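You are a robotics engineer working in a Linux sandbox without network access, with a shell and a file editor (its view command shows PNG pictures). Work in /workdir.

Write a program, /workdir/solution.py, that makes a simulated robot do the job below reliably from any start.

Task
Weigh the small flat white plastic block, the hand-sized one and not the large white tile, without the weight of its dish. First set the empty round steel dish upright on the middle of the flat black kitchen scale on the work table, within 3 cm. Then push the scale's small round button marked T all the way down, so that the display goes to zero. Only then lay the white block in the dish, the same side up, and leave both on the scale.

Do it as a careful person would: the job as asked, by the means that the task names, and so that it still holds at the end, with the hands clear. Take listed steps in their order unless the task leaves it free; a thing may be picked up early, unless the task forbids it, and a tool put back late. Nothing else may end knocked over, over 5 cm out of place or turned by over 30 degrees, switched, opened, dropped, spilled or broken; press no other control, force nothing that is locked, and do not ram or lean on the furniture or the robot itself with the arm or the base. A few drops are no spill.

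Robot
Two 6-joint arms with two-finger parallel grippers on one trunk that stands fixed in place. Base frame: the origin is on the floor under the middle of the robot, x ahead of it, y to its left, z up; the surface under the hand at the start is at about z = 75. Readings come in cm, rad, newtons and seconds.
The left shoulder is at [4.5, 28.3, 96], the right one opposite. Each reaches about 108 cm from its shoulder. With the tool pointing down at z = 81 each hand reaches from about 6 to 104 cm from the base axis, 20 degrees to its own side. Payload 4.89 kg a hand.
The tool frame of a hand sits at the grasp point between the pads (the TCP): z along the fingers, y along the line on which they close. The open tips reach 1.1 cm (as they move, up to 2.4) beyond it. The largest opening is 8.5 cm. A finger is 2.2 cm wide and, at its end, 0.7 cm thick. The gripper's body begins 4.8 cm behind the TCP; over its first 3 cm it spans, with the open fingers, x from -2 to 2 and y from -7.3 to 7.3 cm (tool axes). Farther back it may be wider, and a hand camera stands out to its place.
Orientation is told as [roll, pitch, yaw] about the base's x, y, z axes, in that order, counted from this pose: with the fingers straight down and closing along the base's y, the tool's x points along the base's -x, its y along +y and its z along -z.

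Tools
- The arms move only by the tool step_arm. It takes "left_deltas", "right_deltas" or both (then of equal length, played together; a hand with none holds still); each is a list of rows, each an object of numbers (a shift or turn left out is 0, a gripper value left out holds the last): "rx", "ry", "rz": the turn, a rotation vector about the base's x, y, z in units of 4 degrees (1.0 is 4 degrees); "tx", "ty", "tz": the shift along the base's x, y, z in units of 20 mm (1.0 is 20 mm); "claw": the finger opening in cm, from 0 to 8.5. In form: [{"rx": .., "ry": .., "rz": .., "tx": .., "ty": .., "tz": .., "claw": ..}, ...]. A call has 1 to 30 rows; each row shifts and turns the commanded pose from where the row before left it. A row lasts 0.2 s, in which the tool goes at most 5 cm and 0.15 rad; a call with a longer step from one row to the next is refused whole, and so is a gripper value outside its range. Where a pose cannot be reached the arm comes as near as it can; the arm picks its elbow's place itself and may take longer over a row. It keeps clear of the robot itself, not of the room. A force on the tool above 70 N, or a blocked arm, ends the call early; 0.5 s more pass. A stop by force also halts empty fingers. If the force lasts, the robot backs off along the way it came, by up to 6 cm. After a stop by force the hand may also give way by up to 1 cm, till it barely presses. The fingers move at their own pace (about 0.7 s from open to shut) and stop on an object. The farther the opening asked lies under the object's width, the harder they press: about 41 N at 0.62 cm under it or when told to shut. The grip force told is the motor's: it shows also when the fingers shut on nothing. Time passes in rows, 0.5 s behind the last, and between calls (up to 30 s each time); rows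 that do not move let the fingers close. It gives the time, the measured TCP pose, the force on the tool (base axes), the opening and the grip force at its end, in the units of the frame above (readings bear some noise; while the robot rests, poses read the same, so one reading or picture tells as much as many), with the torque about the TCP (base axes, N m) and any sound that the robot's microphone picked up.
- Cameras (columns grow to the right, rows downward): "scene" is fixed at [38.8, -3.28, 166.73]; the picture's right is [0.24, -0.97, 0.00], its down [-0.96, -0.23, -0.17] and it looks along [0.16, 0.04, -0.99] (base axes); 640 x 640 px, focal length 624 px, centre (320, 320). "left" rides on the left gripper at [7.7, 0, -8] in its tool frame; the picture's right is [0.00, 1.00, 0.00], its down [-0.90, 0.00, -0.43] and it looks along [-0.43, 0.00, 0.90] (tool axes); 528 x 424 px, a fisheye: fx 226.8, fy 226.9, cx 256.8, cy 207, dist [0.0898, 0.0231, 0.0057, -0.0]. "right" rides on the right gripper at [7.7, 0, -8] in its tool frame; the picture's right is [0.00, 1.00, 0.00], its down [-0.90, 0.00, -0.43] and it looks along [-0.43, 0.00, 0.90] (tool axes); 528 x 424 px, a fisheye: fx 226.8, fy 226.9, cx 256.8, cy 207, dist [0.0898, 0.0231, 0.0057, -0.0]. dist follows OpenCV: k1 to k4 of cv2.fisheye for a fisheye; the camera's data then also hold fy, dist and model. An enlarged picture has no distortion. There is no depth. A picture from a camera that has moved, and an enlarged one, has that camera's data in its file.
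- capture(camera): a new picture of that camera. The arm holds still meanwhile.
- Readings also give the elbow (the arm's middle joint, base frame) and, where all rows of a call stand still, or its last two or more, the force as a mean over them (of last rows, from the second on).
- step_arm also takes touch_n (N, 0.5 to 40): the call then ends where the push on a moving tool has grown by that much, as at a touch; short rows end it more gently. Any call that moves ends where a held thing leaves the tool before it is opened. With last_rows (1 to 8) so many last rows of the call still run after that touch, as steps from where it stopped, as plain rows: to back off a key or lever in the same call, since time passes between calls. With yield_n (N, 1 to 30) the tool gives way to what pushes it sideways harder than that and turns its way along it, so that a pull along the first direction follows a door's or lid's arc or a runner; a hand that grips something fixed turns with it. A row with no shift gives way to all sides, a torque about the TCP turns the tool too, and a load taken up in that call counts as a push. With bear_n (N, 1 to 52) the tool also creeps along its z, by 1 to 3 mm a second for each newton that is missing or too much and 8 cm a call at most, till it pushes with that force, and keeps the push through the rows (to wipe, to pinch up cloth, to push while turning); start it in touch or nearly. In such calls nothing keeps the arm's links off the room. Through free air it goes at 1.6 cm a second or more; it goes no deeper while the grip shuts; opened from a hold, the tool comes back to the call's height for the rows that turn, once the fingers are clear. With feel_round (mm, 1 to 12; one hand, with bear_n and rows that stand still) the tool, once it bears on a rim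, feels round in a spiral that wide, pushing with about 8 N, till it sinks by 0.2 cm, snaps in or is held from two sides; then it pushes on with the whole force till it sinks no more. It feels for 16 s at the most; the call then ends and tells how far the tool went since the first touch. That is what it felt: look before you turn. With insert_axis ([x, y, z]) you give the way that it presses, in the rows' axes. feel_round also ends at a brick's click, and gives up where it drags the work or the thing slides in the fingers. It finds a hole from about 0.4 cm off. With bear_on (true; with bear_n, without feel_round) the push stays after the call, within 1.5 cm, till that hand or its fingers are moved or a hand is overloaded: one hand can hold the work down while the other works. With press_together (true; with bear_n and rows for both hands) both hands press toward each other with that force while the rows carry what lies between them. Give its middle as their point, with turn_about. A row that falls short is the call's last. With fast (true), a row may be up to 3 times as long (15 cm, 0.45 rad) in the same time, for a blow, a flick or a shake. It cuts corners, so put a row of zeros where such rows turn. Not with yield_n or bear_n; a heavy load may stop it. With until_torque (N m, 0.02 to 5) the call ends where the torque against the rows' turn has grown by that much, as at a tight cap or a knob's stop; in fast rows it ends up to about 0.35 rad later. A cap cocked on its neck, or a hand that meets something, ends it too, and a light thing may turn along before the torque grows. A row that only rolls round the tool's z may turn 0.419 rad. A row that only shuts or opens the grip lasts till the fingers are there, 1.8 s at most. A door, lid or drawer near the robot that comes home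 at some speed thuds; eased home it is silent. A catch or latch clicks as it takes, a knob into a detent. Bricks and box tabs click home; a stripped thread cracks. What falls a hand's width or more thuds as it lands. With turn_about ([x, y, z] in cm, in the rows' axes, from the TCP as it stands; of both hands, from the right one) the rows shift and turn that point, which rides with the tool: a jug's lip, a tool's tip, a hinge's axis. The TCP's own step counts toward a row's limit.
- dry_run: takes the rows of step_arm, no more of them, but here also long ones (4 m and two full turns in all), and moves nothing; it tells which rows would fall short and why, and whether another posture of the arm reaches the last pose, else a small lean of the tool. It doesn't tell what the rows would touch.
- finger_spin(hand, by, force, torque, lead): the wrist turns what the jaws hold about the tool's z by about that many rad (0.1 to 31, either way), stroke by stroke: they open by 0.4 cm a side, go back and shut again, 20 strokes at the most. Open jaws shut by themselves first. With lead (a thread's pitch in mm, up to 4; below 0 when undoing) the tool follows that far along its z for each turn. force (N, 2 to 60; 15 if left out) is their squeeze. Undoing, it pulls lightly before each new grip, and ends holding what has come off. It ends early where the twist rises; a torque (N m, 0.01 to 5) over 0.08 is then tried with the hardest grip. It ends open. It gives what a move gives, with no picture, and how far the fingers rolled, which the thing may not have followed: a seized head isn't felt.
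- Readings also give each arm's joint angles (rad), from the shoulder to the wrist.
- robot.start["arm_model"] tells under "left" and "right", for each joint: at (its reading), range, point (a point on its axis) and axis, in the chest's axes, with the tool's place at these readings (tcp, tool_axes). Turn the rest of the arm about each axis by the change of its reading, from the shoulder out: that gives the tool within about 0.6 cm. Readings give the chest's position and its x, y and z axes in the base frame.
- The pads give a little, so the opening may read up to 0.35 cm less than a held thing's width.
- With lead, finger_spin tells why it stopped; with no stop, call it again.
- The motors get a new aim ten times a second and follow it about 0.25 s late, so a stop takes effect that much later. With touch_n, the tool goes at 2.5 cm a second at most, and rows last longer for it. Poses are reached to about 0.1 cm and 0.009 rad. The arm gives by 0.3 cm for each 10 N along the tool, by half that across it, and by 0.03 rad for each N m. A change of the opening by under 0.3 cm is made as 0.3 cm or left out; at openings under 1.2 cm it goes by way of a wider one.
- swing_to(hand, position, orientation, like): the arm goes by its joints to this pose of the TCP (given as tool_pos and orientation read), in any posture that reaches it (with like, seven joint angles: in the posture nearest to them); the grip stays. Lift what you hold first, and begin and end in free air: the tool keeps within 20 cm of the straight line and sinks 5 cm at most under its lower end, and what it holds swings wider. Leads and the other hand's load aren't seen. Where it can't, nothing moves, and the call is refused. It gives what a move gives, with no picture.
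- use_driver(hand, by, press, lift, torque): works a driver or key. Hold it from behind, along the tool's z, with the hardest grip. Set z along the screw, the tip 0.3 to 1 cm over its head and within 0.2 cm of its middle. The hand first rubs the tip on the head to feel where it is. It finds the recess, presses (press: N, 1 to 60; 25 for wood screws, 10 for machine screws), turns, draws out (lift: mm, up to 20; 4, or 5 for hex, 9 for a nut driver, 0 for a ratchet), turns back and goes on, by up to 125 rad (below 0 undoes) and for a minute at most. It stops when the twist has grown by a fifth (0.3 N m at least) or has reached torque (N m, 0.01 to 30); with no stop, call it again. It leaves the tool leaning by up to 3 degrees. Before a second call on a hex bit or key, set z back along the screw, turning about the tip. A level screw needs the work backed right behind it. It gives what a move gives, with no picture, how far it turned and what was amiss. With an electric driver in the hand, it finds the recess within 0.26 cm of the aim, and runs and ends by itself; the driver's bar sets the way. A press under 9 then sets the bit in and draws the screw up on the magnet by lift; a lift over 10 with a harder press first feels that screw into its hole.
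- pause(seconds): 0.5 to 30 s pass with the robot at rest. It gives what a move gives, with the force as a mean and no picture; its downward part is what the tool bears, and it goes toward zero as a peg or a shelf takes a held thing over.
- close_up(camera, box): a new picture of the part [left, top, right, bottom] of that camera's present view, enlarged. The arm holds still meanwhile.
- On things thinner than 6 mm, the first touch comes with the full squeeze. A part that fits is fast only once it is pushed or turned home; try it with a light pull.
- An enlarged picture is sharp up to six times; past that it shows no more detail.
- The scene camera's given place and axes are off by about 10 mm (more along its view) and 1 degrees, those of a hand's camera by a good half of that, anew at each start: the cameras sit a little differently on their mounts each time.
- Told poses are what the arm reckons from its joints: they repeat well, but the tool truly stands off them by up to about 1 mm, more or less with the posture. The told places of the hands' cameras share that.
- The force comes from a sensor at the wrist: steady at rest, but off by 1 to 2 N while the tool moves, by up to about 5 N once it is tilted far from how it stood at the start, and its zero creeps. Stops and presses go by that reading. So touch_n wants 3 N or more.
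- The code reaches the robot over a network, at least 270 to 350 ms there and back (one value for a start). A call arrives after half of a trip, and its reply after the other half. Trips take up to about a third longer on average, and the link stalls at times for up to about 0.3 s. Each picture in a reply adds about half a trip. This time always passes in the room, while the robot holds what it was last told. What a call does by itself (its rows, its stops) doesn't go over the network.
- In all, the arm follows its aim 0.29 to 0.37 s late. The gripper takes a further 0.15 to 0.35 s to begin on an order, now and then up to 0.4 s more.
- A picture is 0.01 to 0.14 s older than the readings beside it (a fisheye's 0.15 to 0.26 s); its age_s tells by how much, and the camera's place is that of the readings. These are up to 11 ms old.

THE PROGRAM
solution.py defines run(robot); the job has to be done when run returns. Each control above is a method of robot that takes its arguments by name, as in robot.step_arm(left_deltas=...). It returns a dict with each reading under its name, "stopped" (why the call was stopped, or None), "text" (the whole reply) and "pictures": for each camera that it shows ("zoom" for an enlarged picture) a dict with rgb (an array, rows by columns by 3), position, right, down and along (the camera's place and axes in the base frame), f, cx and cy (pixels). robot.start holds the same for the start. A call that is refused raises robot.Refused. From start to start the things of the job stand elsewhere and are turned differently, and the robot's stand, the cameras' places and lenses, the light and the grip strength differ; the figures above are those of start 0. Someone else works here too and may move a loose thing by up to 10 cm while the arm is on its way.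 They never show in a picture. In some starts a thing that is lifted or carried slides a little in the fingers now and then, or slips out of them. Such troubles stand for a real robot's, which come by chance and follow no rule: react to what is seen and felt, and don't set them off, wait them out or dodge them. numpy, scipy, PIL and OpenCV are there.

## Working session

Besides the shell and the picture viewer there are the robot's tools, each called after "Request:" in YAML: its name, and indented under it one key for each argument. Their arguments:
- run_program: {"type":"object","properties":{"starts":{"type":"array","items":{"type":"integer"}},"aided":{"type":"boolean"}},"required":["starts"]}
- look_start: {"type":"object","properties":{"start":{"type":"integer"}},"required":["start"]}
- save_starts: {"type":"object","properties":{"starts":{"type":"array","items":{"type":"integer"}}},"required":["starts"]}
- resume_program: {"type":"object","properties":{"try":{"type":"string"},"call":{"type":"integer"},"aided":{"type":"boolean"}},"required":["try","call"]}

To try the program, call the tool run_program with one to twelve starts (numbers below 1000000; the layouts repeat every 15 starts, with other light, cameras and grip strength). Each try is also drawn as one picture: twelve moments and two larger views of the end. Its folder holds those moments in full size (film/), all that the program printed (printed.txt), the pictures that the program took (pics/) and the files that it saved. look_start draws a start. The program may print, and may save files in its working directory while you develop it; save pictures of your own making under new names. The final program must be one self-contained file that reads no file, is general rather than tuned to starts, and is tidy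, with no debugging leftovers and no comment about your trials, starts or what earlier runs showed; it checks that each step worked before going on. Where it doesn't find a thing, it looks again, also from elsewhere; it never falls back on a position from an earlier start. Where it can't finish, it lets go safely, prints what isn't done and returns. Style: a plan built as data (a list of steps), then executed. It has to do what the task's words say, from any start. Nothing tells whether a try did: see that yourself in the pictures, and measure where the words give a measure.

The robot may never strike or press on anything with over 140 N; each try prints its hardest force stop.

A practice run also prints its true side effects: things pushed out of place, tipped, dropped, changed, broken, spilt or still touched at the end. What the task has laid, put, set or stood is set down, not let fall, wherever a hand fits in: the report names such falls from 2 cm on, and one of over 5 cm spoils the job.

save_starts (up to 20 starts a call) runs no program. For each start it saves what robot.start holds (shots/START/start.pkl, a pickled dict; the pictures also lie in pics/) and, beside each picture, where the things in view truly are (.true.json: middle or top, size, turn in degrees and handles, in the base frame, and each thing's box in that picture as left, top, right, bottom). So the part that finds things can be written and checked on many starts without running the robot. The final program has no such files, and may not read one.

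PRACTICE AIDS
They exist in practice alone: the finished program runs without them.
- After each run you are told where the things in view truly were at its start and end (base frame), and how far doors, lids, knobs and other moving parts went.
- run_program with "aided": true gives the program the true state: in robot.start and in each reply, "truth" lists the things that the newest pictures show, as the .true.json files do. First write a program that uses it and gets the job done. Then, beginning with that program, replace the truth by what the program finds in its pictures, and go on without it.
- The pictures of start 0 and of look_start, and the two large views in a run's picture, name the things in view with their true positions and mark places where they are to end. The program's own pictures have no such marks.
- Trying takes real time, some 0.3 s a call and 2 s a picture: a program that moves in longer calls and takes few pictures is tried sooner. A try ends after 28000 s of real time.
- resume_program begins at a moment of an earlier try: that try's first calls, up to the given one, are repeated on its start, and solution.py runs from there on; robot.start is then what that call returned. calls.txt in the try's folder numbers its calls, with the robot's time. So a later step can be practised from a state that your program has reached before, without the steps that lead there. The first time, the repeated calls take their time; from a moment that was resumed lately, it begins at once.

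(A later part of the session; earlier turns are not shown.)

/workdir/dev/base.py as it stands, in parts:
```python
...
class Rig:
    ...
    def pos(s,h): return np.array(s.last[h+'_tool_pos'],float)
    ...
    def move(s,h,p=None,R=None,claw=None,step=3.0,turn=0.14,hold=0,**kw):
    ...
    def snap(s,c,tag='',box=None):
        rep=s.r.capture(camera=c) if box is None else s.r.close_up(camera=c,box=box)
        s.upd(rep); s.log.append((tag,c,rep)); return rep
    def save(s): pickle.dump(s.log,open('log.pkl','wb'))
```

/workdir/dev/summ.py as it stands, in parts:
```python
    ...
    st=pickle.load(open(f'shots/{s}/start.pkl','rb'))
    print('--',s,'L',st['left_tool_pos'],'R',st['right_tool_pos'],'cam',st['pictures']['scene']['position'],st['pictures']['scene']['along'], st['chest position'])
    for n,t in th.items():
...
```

View /workdir/dev/v.png

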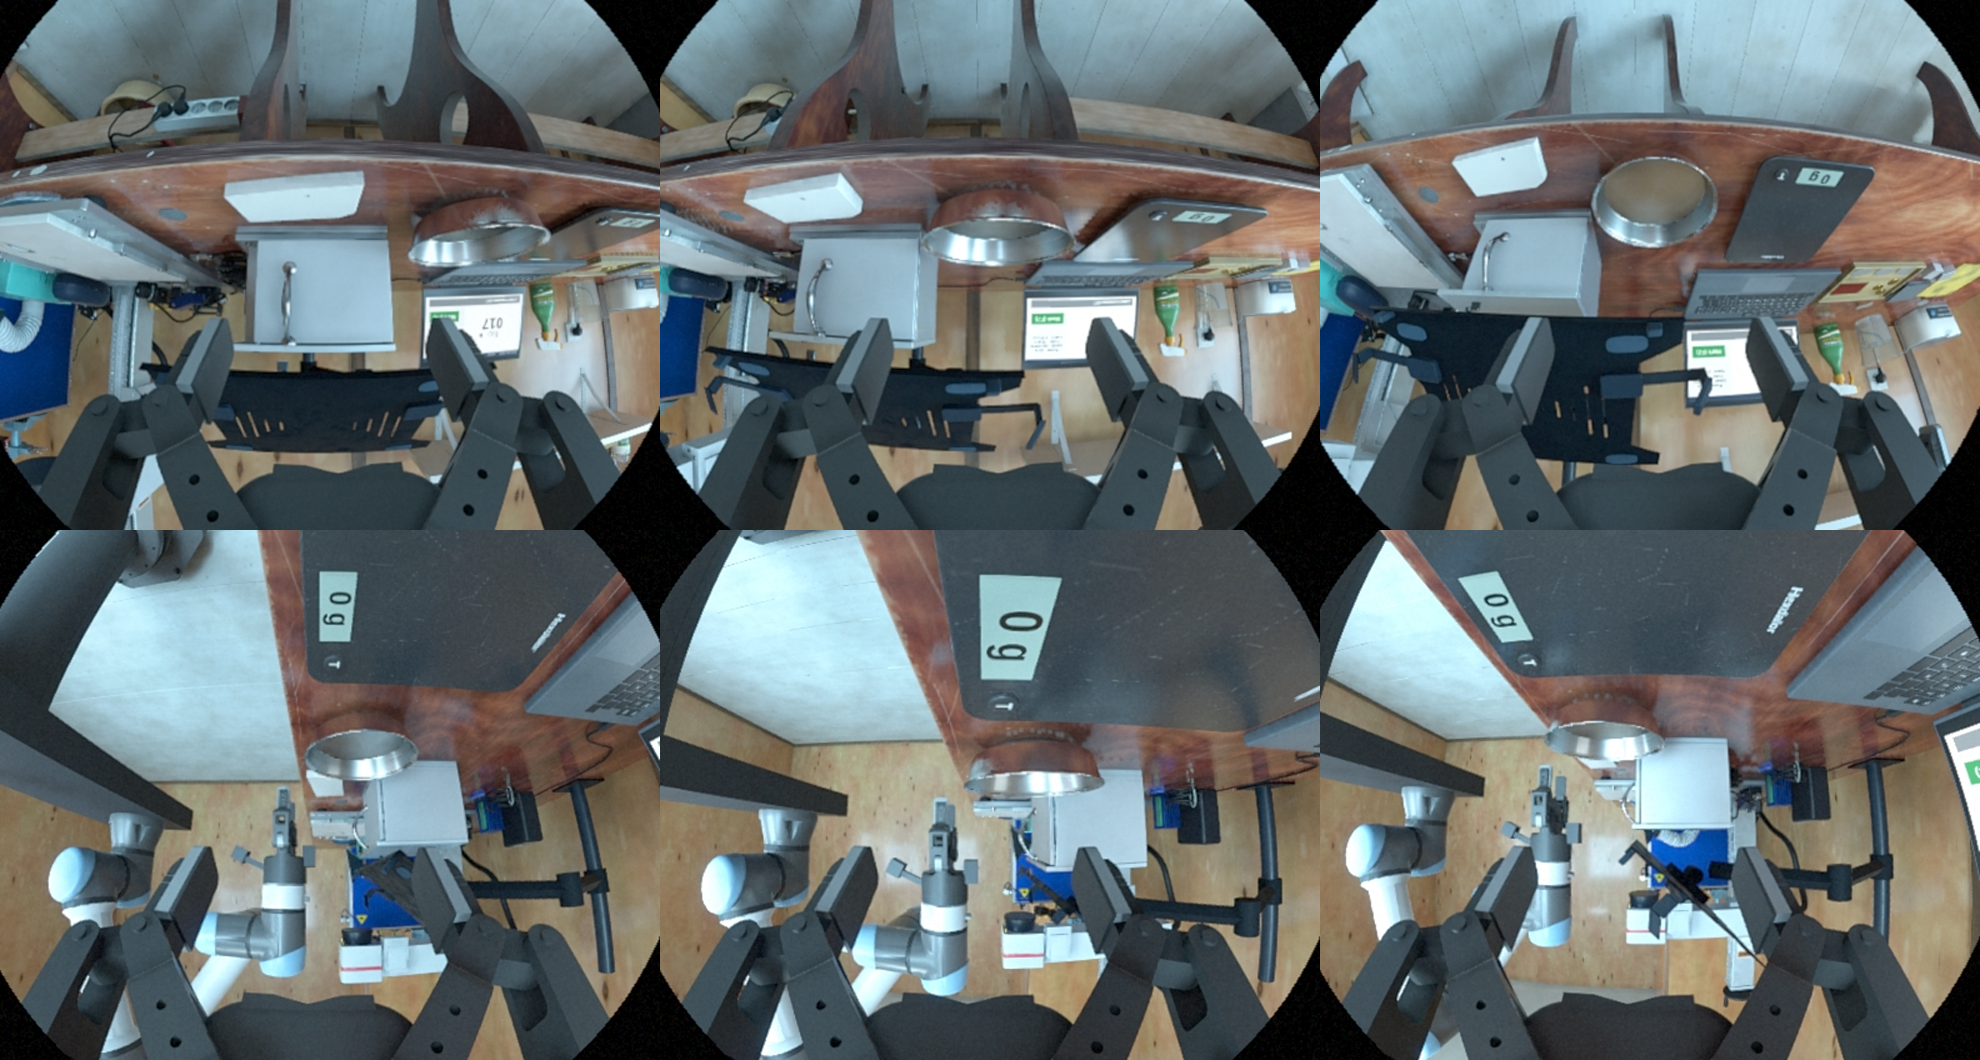

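```bash
cd /workdir; cat > dev/cam.py <<'E'
import numpy as np, cv2, json
class Cam:
    def __init__(s,p):
        s.p=p; s.o=np.array(p['position'],float); s.A=np.array([p['right'],p['down'],p['along']],float)
        s.f=np.array([p['f'],p.get('fy',p['f'])]); s.c=np.array([p['cx'],p['cy']],float)
        s.k=np.array(p['dist'],float) if p.get('model')=='fisheye' else None
        s.rgb=p.get('rgb')
    @staticmethod
    def load(path):
        p=json.load(open(path+'.json')); p['rgb']=cv2.imread(path+'.png')[:,:,::-1].copy(); return Cam(p)
    def proj(s,P):
        q=(np.asarray(P,float)-s.o)@s.A.T
        if s.k is None: return q[...,:2]/np.maximum(q[...,2:],1e-3)*s.f+s.c
        r=np.hypot(q[...,0],q[...,1])+1e-9; t=np.arctan2(r,q[...,2]); t2=t*t
        d=t*(1+t2*(s.k[0]+t2*(s.k[1]+t2*(s.k[2]+t2*s.k[3]))))
        return q[...,:2]*(d/r)[...,None]*s.f+s.c
    def ray(s,uv):
        m=(np.asarray(uv,float)-s.c)/s.f
        if s.k is None: q=np.concatenate([m,np.ones_like(m[...,:1])],-1)
        else:
            d=np.linalg.norm(m,axis=-1)+1e-9; t=d.copy()
            for _ in range(30):
                t2=t*t; t=0.5*t+0.5*d/(1+t2*(s.k[0]+t2*(s.k[1]+t2*(s.k[2]+t2*s.k[3]))))
            q=np.concatenate([m*(np.sin(t)/d)[...,None],np.cos(t)[...,None]],-1)
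        q=q@s.A; return q/np.linalg.norm(q,axis=-1,keepdims=True)
    def plane(s,o,u,v,w,h,res):
        a,b=np.meshgrid(np.arange(w)*res,np.arange(h)*res)
        P=np.array(o,float)+a[...,None]*np.array(u,float)+b[...,None]*np.array(v,float)
        m=s.proj(P).astype(np.float32)
        return cv2.remap(s.rgb,m[...,0],m[...,1],cv2.INTER_CUBIC)
def grid(im,o,u,v,res,step=5,gamma=0.6):
    im=(255*(im[:,:,::-1]/255.)**gamma).astype(np.uint8).copy()
    h,w=im.shape[:2]; iu=int(np.argmax(np.abs(u))); iv=int(np.argmax(np.abs(v)))
    for val in range(-100,200,step):
        a=(val-o[iu])/u[iu]/res; b=(val-o[iv])/v[iv]/res
        if 0<=a<w: 
            im[::4,int(round(a))%w]=(0,255,255); cv2.putText(im,str(val),(int(a)+2,12),0,0.45,(0,255,0),1)
        if 0<=b<h:
            im[int(round(b))%h,::4]=(0,255,255); cv2.putText(im,str(val),(2,int(b)-2),0,0.45,(0,255,0),1)
    return im
def tri(obs):
    A=np.zeros((3,3)); b=np.zeros(3)
    for c,uv in obs:
        d=c.ray(uv); M=np.eye(3)-np.outer(d,d); A+=M; b+=M@c.o
    P=np.linalg.solve(A,b); return P,[np.round(c.proj(P)-uv,1) for c,uv in obs]
E
cat > dev/t1.py <<'E'
import sys; sys.path.insert(0,'dev')
from cam import *
d='runs/002_start0/pics/'
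out=[]
for n,y in [('025_left',-23),('028_left',-6),('028_left',-24),('022_left',-23)]:
    c=Cam.load(d+n); print(n,c.o)
    o=(35,y,115);u=(1,0,0);v=(0,0,-1)
    out.append(grid(c.plane(o,u,v,900,750,0.06),o,u,v,0.06))
cv2.imwrite('dev/v.png',np.vstack([np.hstack(out[:2]),np.hstack(out[2:])]))
E
python3 dev/t1.py
```

```text
025_left [56.07 23.05 84.18]
028_left [66.06 27.05 90.14]
028_left [66.06 27.05 90.14]
022_left [56.01 27.06 95.14]
```

View /workdir/dev/v.png

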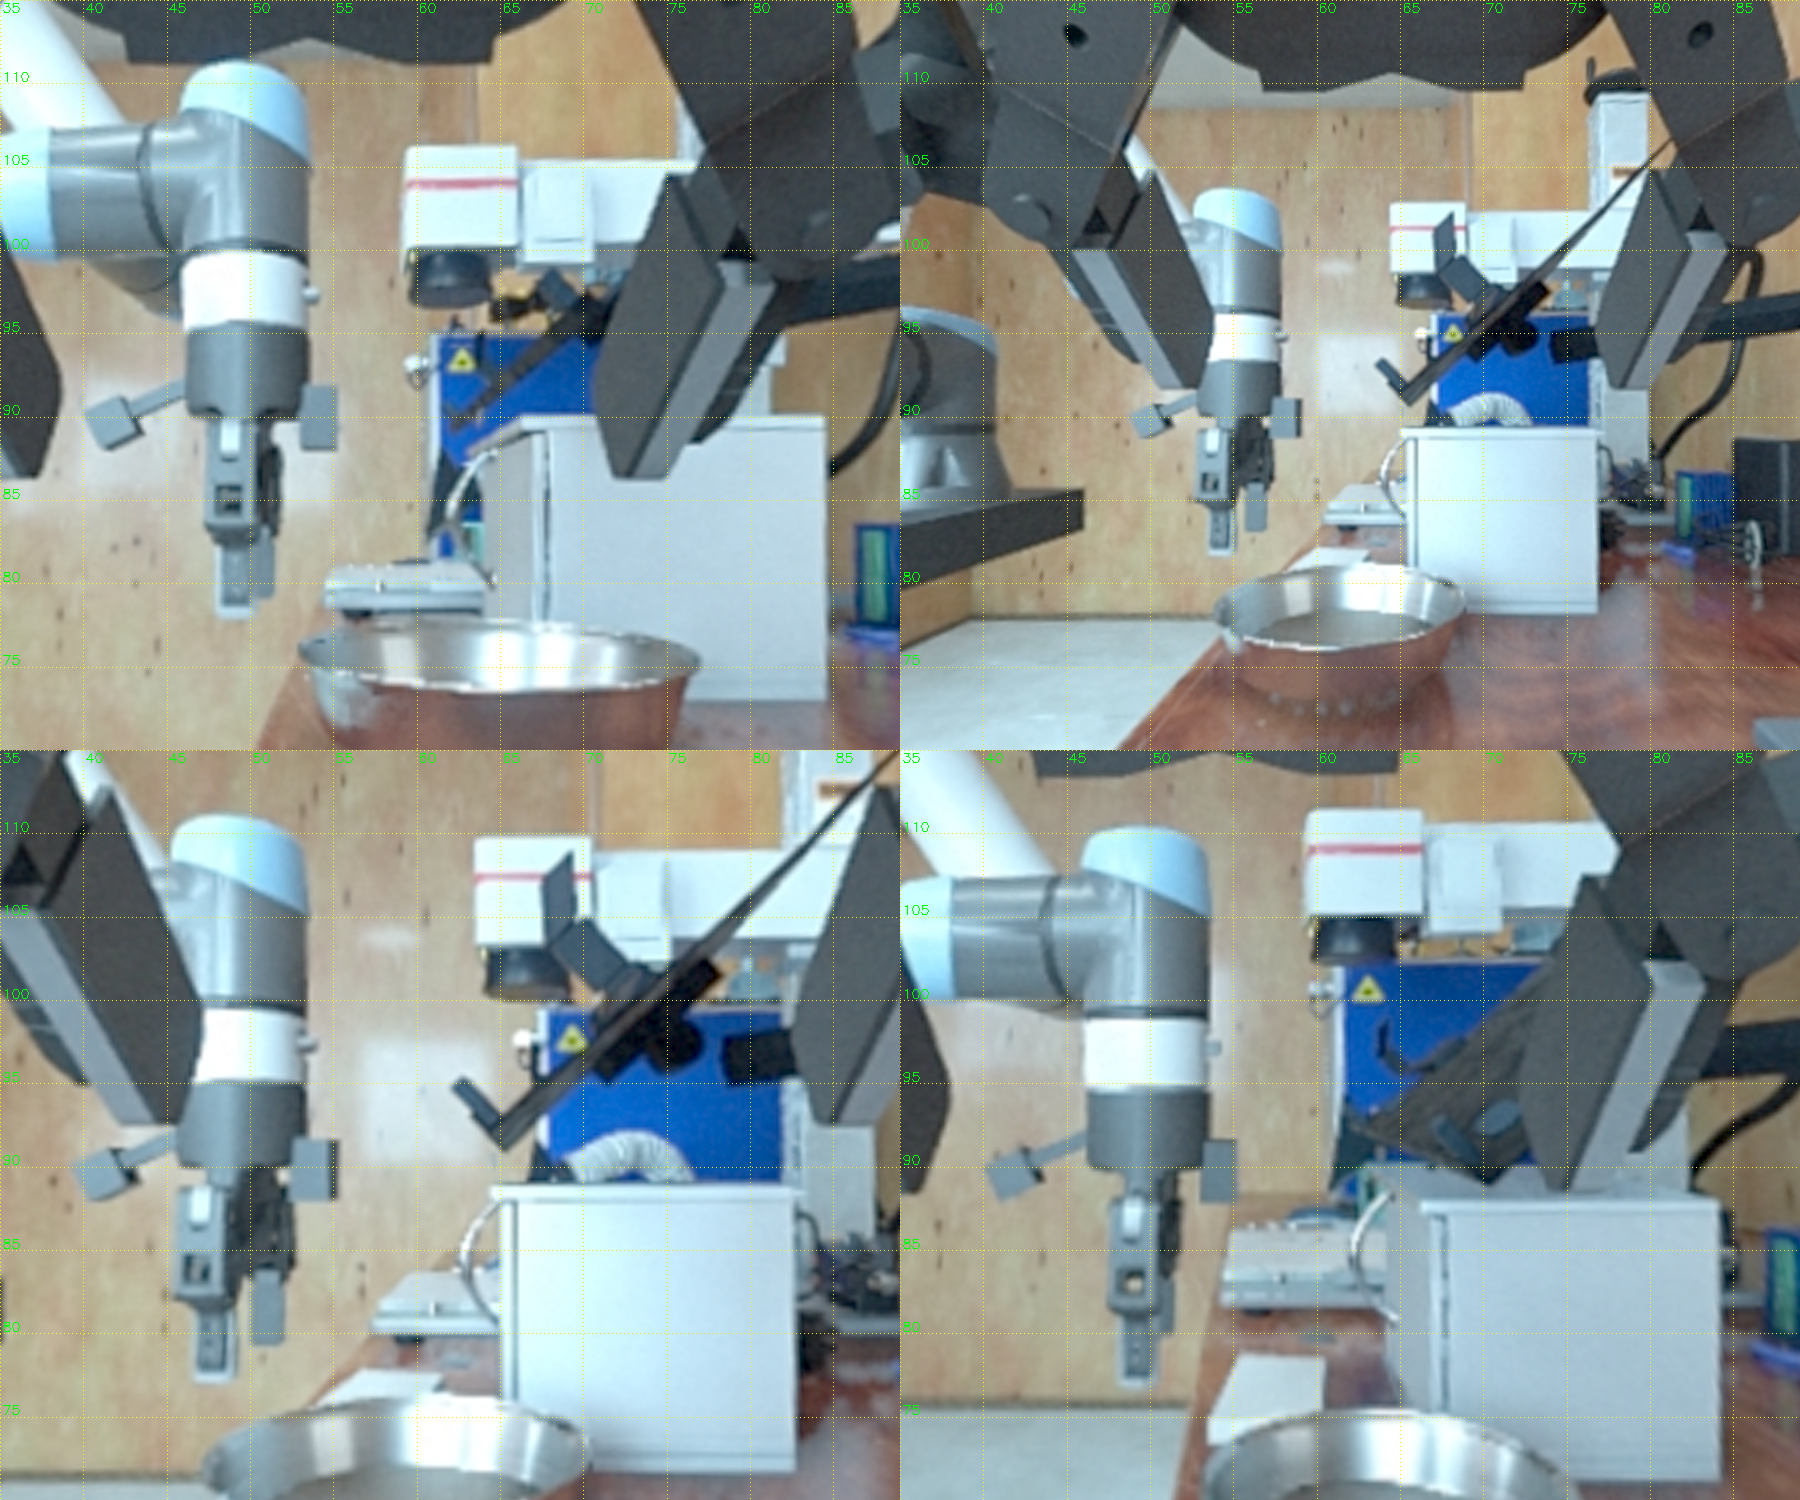

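```bash
cd /workdir; cat > dev/t1.py <<'E'
import sys; sys.path.insert(0,'dev')
from cam import *
d='runs/002_start0/pics/'
out=[]
c=Cam.load(d+'033_left'); print(c.o)
o=(35,-23,112);u=(1,0,0);v=(0,0,-1)
out.append(grid(c.plane(o,u,v,900,750,0.05),o,u,v,0.05))
c=Cam.load(d+'019_right'); print(c.o)
o=(66,-14,76.4);u=(0,-1,0);v=(-1,0,0)
out.append(grid(c.plane(o,u,v,900,750,0.025),o,u,v,0.025,step=2,gamma=1))
c=Cam.load(d+'013_right'); print(c.o)
o=(61.6,4,86);u=(0,-1,0);v=(0,0,-1)
out.append(grid(c.plane(o,u,v,900,750,0.025),o,u,v,0.025,step=2,gamma=0.8))
c=Cam.load(d+'013_right'); print(c.o)
o=(64,4,103);u=(0,-1,0);v=(0,0,-1)
out.append(grid(c.plane(o,u,v,900,750,0.055),o,u,v,0.055,step=5,gamma=0.6))
cv2.imwrite('dev/v.png',np.vstack([np.hstack(out[:2]),np.hstack(out[2:])]))
E
python3 dev/t1.py
```

```text
[ 55.71  19.73 101.5 ]
[ 42.38 -23.06  88.02]
[34.92 -8.   87.35]
[34.92 -8.   87.35]
```

View /workdir/dev/v.png

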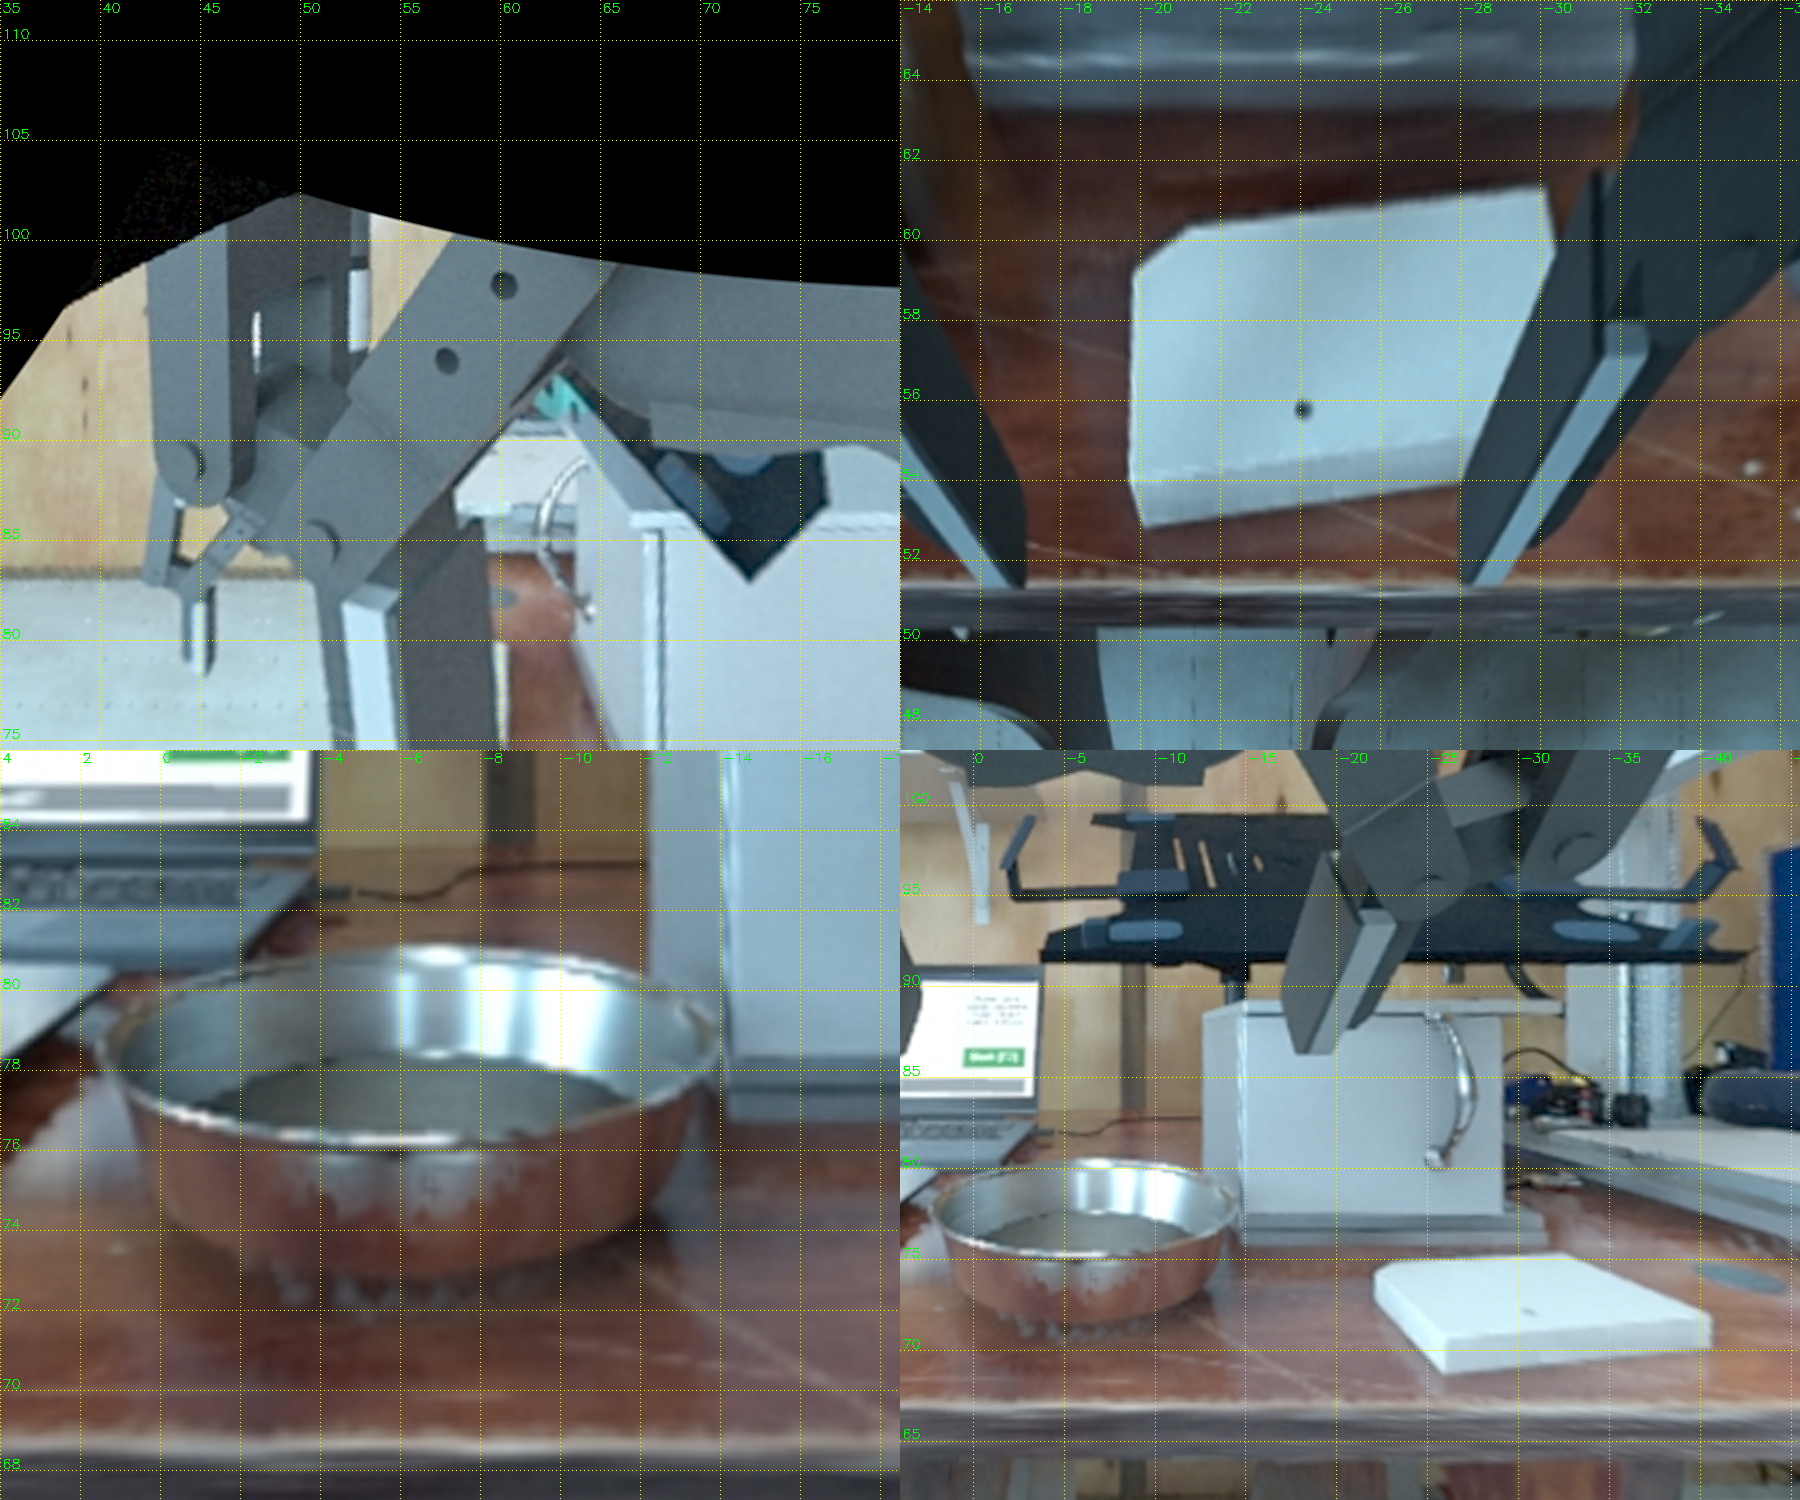

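```bash
cd /workdir; cat > dev/kin.py <<'E'
import numpy as np, pickle
from scipy.spatial.transform import Rotation as Rot
R0=np.diag([-1.,1,-1])
def ori(rpy): return Rot.from_euler('xyz',rpy).as_matrix()@R0
def pose(yaw=0,pitch=0,roll=0): return ori(np.radians([roll,pitch,yaw]))
class Arm:
    def __init__(s,start,h):
        m=start['arm_model'][h]; k=[i for i,a in enumerate(m['axis']) if any(a)]
        s.k=k; C=np.array(start['chest position'])
        s.at=np.array(m['at'])[k]; s.rng=np.array(m['range'])[k]; s.pt=np.array(m['point'])[k]+C; s.ax=np.array(m['axis'])[k]
        s.ax/=np.linalg.norm(s.ax,axis=1,keepdims=True)
        s.tcp=np.array(m['tcp'])+C; s.R=np.array(m['tool_axes']).T
    def fk(s,q):
        R=np.eye(3); t=np.zeros(3); P=[];A=[]
        for p,a,d in zip(s.pt,s.ax,q-s.at):
            P.append(R@p+t); A.append(R@a)
            Q=Rot.from_rotvec(a*d).as_matrix(); t=t+R@(p-Q@p); R=R@Q
        return R@s.tcp+t,R@s.R,np.array(P),np.array(A)
    def ik(s,p,R,q):
        q=np.array(q,float)
        for _ in range(60):
            t,Q,P,A=s.fk(q)
            e=np.r_[p-t,30*Rot.from_matrix(R@Q.T).as_rotvec()]
            if np.linalg.norm(e)<0.05: return q,P
            J=np.r_[np.cross(A,t-P).T,30*A.T]
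            d=np.linalg.solve(J.T@J+np.eye(6),J.T@e); q=np.clip(q+d*min(1,0.4/np.abs(d).max()),s.rng[:,0],s.rng[:,1])
        return None,None
E
cat > dev/t2.py <<'E'
import sys; sys.path.insert(0,'dev')
from kin import *
st=pickle.load(open('shots/0/start.pkl','rb'))
np.set_printoptions(precision=1,suppress=True,linewidth=150)
for h,p,R in [('right',[67.8,14,78],pose()),('left',[57.6,-25.3,76.3],pose(-80)),('left',[57,-32,76.3],pose(-90)),('left',[58,-28,76.3],pose(0,-20)),('left',[57.6,-25.3,76.3],pose(-90,-25)),('left',[57.6,-25.3,76.3],pose(-90,25)),('right',[67.8,14,78],pose(0,-25)),('right',[67.8,14,78],pose(-90,-25))]:
    a=Arm(st,h); q,P=a.ik(np.array(p),R,a.at); print(h,p,np.round(q,2).tolist()); print(P[2:])
E
python3 dev/t2.py
```

```text
right [67.8, 14, 78] [0.57, 1.03, 0.96, 1.98, 1.57, 0.57]
[[ 36.2 -21.6 117.9]
 [ 66.3  -2.1 102.2]
 [ 59.4   8.6 102.2]
 [ 67.8  14.   92.2]]
left [57.6, -25.3, 76.3] [0.76, 1.09, 0.88, 1.97, 1.57, -0.64]
[[ 32.9  15.6 115.8]
 [ 59.1  -9.2 100.5]
 [ 50.3 -18.4 100.5]
 [ 57.6 -25.3  90.5]]
left [57, -32, 76.3] [0.82, 1.27, 0.52, 1.78, 1.57, -0.75]
[[ 33.2  11.9 108.8]
 [ 59.4 -16.  100.5]
 [ 50.2 -24.7 100.5]
 [ 57.  -32.   90.5]]
left [58, -28, 76.3] [0.85, 1.08, 1.0, 2.32, 1.83, 0.82]
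[[ 30.3  13.3 115.9]
 [ 52.8 -12.3  96.7]
 [ 43.3 -20.7  96.7]
 [ 53.1 -28.   89.6]]
left [57.6, -25.3, 76.3] [0.66, 0.98, 1.26, 2.51, 1.23, -0.86]
[[ 33.5  19.8 119.7]
 [ 57.8   0.9  95.5]
 [ 50.   -9.2  95.5]
 [ 57.6 -19.3  89.2]]Traceback (most recent call last):
  File "/workdir/dev/t2.py", line 6, in <module>
    a=Arm(st,h); q,P=a.ik(np.array(p),R,a.at); print(h,p,np.round(q,2).tolist()); print(P[2:])
                                                         ~~~~~~~~^^^^^
    return _wrapfunc(a, 'round', decimals=decimals, out=out)
    return _wrapit(obj, method, *args, **kwds)
    result = getattr(arr, method)(*args, **kwds)
TypeError: unsupported operand type(s) for *: 'NoneType' and 'float'
```

```bash
cd /workdir; cat dev/base.py > solution.py; cat >> solution.py <<'E'
def T(g,name,cam='scene',tag=''):
    rep=g.snap(cam,tag)
    for t in rep['truth'] if isinstance(rep['truth'],list) else rep['truth']['things']:
        if t['name']==name:
            print('   TRUTH',tag,{k:v for k,v in t.items() if k not in('box',)}); return t
    print('   not seen',name)
def run(robot):
    g=Rig(robot)
    g.move('right',[46,-25,106])
    g.move('right',[46,-10,95],pose(yaw=20,pitch=-25))
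    d=T(g,'steel parts dish'); c=np.array(d['centre'])
    b=np.radians(8)
    R=Rot.from_euler('x',-b).as_matrix()@pose(pitch=-15)
    print(R[:,2])
    p=c+[0,7.0,2.0]
    g.move('left',[c[0]-3,c[1]+12,92],R,claw=3.5); g.snap('left','above dish')
    g.move('left',p-5*R[:,2],R)
    g.move('left',p,R,step=1,touch_n=5); g.snap('right','at dish')
    g.move('left',claw=0,hold=4); T(g,'steel parts dish',tag='gripped'); g.snap('left'); 
    g.move('left',p+[0,0,3],step=1,hold=3); T(g,'steel parts dish',tag='lifted');g.snap('left'); g.snap('right')
    pan=T(g,'kitchen scale pan')['top']
    q=np.array([pan[0],pan[1]+7.0,p[2]+3])
    g.move('left',q,step=2,hold=3); T(g,'steel parts dish',tag='carried');g.snap('left')
    g.move('left',q-[0,0,2.0],step=0.2,touch_n=4,hold=2); T(g,'steel parts dish',tag='down')
    g.move('left',claw=3,hold=4); T(g,'steel parts dish',tag='released')
    g.move('left',g.pos('left')-7*R[:,2]); 
    g.move('left',[pan[0]+3,pan[1],92],pose(),claw=8.5); g.snap('left','top');  g.snap('left','topz',[130,60,390,320])
    bt=T(g,'kitchen scale tare button')['centre']
    g.move('left',[bt[0],bt[1],83],pose(),claw=0,hold=4); g.snap('left','btn')
    g.move('left',[bt[0],bt[1],80],pose(),hold=3)
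    for k in range(9):
        rep=g.move('left',[bt[0],bt[1],79.8-0.1*k],pose(),hold=3); 
        T(g,'kitchen scale tare button','left')
        if rep['left_ft_force'][2]>15: break
    g.move('left',[bt[0],bt[1]+3,88],pose(),hold=3);g.snap('left','after'); 
    g.move('left',[55,25,100],pose(),claw=8.5)
    blk=T(g,'white plastic block'); c=np.array(blk['centre']); y=blk['yaw']
    g.move('right',[52,-24,88],pose(),claw=8.5)
    g.move('right',[56,-24,84],pose(),claw=8.5); g.snap('right','blocktop')
    R=pose(yaw=y,pitch=-15)
    g.move('right',[c[0],c[1],81],R,claw=4,hold=3)
    g.move('right',[c[0],c[1],77],R,step=0.3,touch_n=6,hold=2); T(g,'white plastic block',tag='touched')
    g.move('right',hold=4)
    g.move('right',g.pos('right')+[-1,6,0],pose(yaw=y-30,pitch=-15),step=0.5,turn=0.05,bear_n=8); T(g,'white plastic block',tag='dragged'); g.snap('right')
    g.move('right',g.pos('right')+[0,0,5])
    g.save()
E
```

```text
(no output)
```

Request:
run_program:
  starts: [0]
  aided: true

```text
start 0: the program ran to its end; ended at 85 s after 64 calls; force stops 0; side effects: none; picture: runs/003_start0/film.png
truly, at the start (base frame, cm): steel parts dish middle [61.6, -6.7, 77.1], turned 178.0 degrees; kitchen scale pan top [67.8, 14.0, 76.8], turned -90.0 degrees; kitchen scale tare button middle [57.4, 8.5, 76.9], slid to -0.0 (shut 0.0, open 0.2); white plastic block middle [57.6, -25.3, 75.7], turned 10.0 degrees; dish top [61.6, -6.7, 76.4], turned 178.0 degrees; laptop tray middle [73.2, -23.8, 98.5], turned to -0.0 degrees (shut 0.0, open 40.0); lens locker door middle [65.6, -23.3, 82.7], turned to 0.0 degrees (shut 0.0, open 100.0); tray side clamp middle [69.1, -3.5, 97.6], slid to 0.0 (shut 0.0, open 6.4); tray side clamp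 middle [69.0, -44.1, 97.6], slid to 0.0 (shut 0.0, open 6.4); aluminium lens locker middle [72.2, -24.6, 83.1], turned -90.0 degrees; kitchen scale middle [66.0, 14.0, 75.9], turned -90.0 degrees; steel test disc middle [61.4, -39.6, 75.1], turned -70.0 degrees; stop screw middle [58.7, -47.8, 77.9], turned -90.0 degrees; coiled motor lead middle [84.2, -37.3, 77.3], turned -90.0 degrees; steel tag middle [82.7, 40.1, 75.5], turned -73.0 degrees; laptop middle [92.0, 17.5, 75.9], turned -90.0 degrees
truly, at the end (base frame, cm): steel parts dish middle [67.9, 14.6, 78.9], turned 179.0 degrees; kitchen scale pan top [67.9, 14.8, 76.8], turned -88.0 degrees; kitchen scale tare button middle [57.6, 9.0, 76.9], slid to -0.0 (shut 0.0, open 0.2); white plastic block middle [56.7, -19.4, 75.7], turned -20.0 degrees; dish top [67.9, 14.6, 78.2], turned 179.0 degrees; lens locker door middle [65.6, -23.3, 82.7], turned to 0.0 degrees (shut 0.0, open 100.0); aluminium lens locker middle [72.2, -24.6, 83.1], turned -90.0 degrees; steel test disc middle [61.4, -39.6, 75.1], turned -70.0 degrees; laptop tray middle [73.2, -23.8, 98.5], turned to -0.0 degrees (shut 0.0, open 40.0); tray side clamp middle [69.1, -3.5, 97.6], slid to 0.0 (shut 0.0, open 6.4); kitchen scale middle [66.1, 14.8, 75.9], turned -88.0 degrees; stop screw middle [58.7, -47.8, 77.9], turned -90.0 degrees; tray side clamp middle [69.0, -44.1, 97.6], slid to 0.0 (shut 0.0, open 6.4); coiled motor lead middle [84.2, -37.3, 77.3], turned -90.0 degrees; steel tag middle [82.7, 40.1, 75.5], turned -73.0 degrees; white backing tile middle [69.2, -59.4, 78.0], turned -90.0 degrees
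truly, parts that move: kitchen scale tare button slides from 0 (shut) to 2 (open) mm: -0 at the start, -0 to 2 on the way, -0 at the end; laptop tray turns from 0 (shut) to 40 (open) degrees: -0 at the start, -0 to -0 on the way, -0 at the end; lens locker door turns from 0 (shut) to 100 (open) degrees: 0 at the start, 0 to 0 on the way, 0 at the end; tray side clamp slides from 0 (shut) to 64 (open) mm: 0 at the start, 0 to 0 on the way, 0 at the end; next design key slides from 0 (shut) to 2 (open) mm: -0 at the start, -0 to -0 on the way, -0 at the end; mark key slides from 0 (shut) to 2 (open) mm: -0 at the start, -0 to -0 on the way, -0 at the end; frame key slides from 0 (shut) to 2 (open) mm: -0 at the start, -0 to -0 on the way, -0 at the end
left -> [57.6  9.  79.1] at [57.6, 9.06, 79.19] [-0.003, 0.0, 0.002] F [-2.4, 2.9, 7.7] T [0.04, -0.07, 0.0] w 0.0 31.3 t 58.7 []
   TRUTH  {'name': 'kitchen scale tare button', 'centre': [57.6, 9.0, 76.7], 'handles': [[57.6, 9.0, 76.8]], 'moves': 'slides', 'axis': [0.0, 0.0, -1.0], 'now': 0.2, 'shut_open': [0.0, 0.2]}
left -> [57.6  9.  79. ] at [57.6, 9.05, 79.18] [0.0, 0.0, -0.007] F [-3.2, 3.1, 11.6] T [0.03, -0.07, 0.04] w 0.0 31.7 t 60.9 []
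   TRUTH  {'name': 'kitchen scale tare button', 'centre': [57.6, 9.0, 76.7], 'handles': [[57.6, 9.0, 76.8]], 'moves': 'slides', 'axis': [0.0, 0.0, -1.0], 'now': 0.2, 'shut_open': [0.0, 0.2]}
left -> [57.6 12.  88. ] at [57.58, 11.84, 87.55] [-0.003, 0.0, 0.002] F [-0.5, 0.4, -0.3] T [-0.07, -0.07, 0.0] w 0.0 24.2 t 63.8 []
left -> [ 55  25 100] at [55.05, 25.03, 100.03] [0.0, -0.003, 0.0] F [-1.0, 0.3, 0.3] T [-0.03, -0.13, 0.01] w 8.51 0.2 t 66.5 []
   TRUTH  {'name': 'white plastic block', 'centre': [57.6, -25.3, 75.7], 'size': [6.5, 11.6, 1.4], 'yaw': 10.0, 'tilt': 0, 'foot_top_z': [75.0, 76.4]}
right -> [ 52 -24  88] at [52.02, -24.0, 87.94] [0.004, 0.001, 0.002] F [-0.4, 0.1, 0.0] T [-0.02, -0.05, 0.01] w 8.51 0.0 t 69.2 []
right -> [ 56 -24  84] at [56.02, -23.99, 84.03] [-0.005, -0.002, 0.002] F [0.1, -0.2, -0.2] T [0.03, -0.01, 0.01] w 8.51 0.0 t 70.6 []
right -> [ 57.6 -25.3  81. ] at [57.64, -25.34, 81.01] [0.007, -0.26, 0.17] F [-1.4, -0.7, -0.6] T [0.07, -0.23, 0.01] w 4.03 0.2 t 73.1 []
STOP stopped in row 10 (right hand): the force on the tool changed by as much as was asked; the commanded pose now lies on the row's line, as far along as the tool got
right -> [ 57.6 -25.3  77. ] at [57.6, -25.35, 78.82] [0.0, -0.258, 0.171] F [-0.9, -0.7, 0.8] T [0.11, -0.19, 0.01] w 4.03 0.0 t 76.0 []
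   TRUTH touched {'name': 'white plastic block', 'centre': [57.6, -25.3, 75.7], 'size': [6.5, 11.6, 1.4], 'yaw': 10.0, 'tilt': 0, 'foot_top_z': [75.0, 76.3]}
right -> None at [57.6, -25.35, 78.82] [-0.002, -0.26, 0.173] F [-1.3, -0.9, -0.3] T [0.11, -0.21, 0.03] w 4.03 0.0 t 78.5 []
right -> [ 56.6 -19.4  78.8] at [56.74, -19.4, 78.8] [-0.002, -0.265, -0.346] F [-0.6, -3.6, 10.8] T [0.06, -0.2, 0.21] w 4.08 1.7 t 82.1 []
   TRUTH dragged {'name': 'white plastic block', 'centre': [56.8, -19.4, 75.7], 'size': [6.5, 11.6, 1.4], 'yaw': -20.0, 'tilt': 0, 'foot_top_z': [75.0, 76.3]}
right -> [ 56.7 -19.4  83.8] at [56.67, -19.29, 83.33] [-0.002, -0.269, -0.345] F [-0.9, -0.8, -0.6] T [0.07, -0.18, 0.03] w 4.03 0.0 t 84.4 []
```

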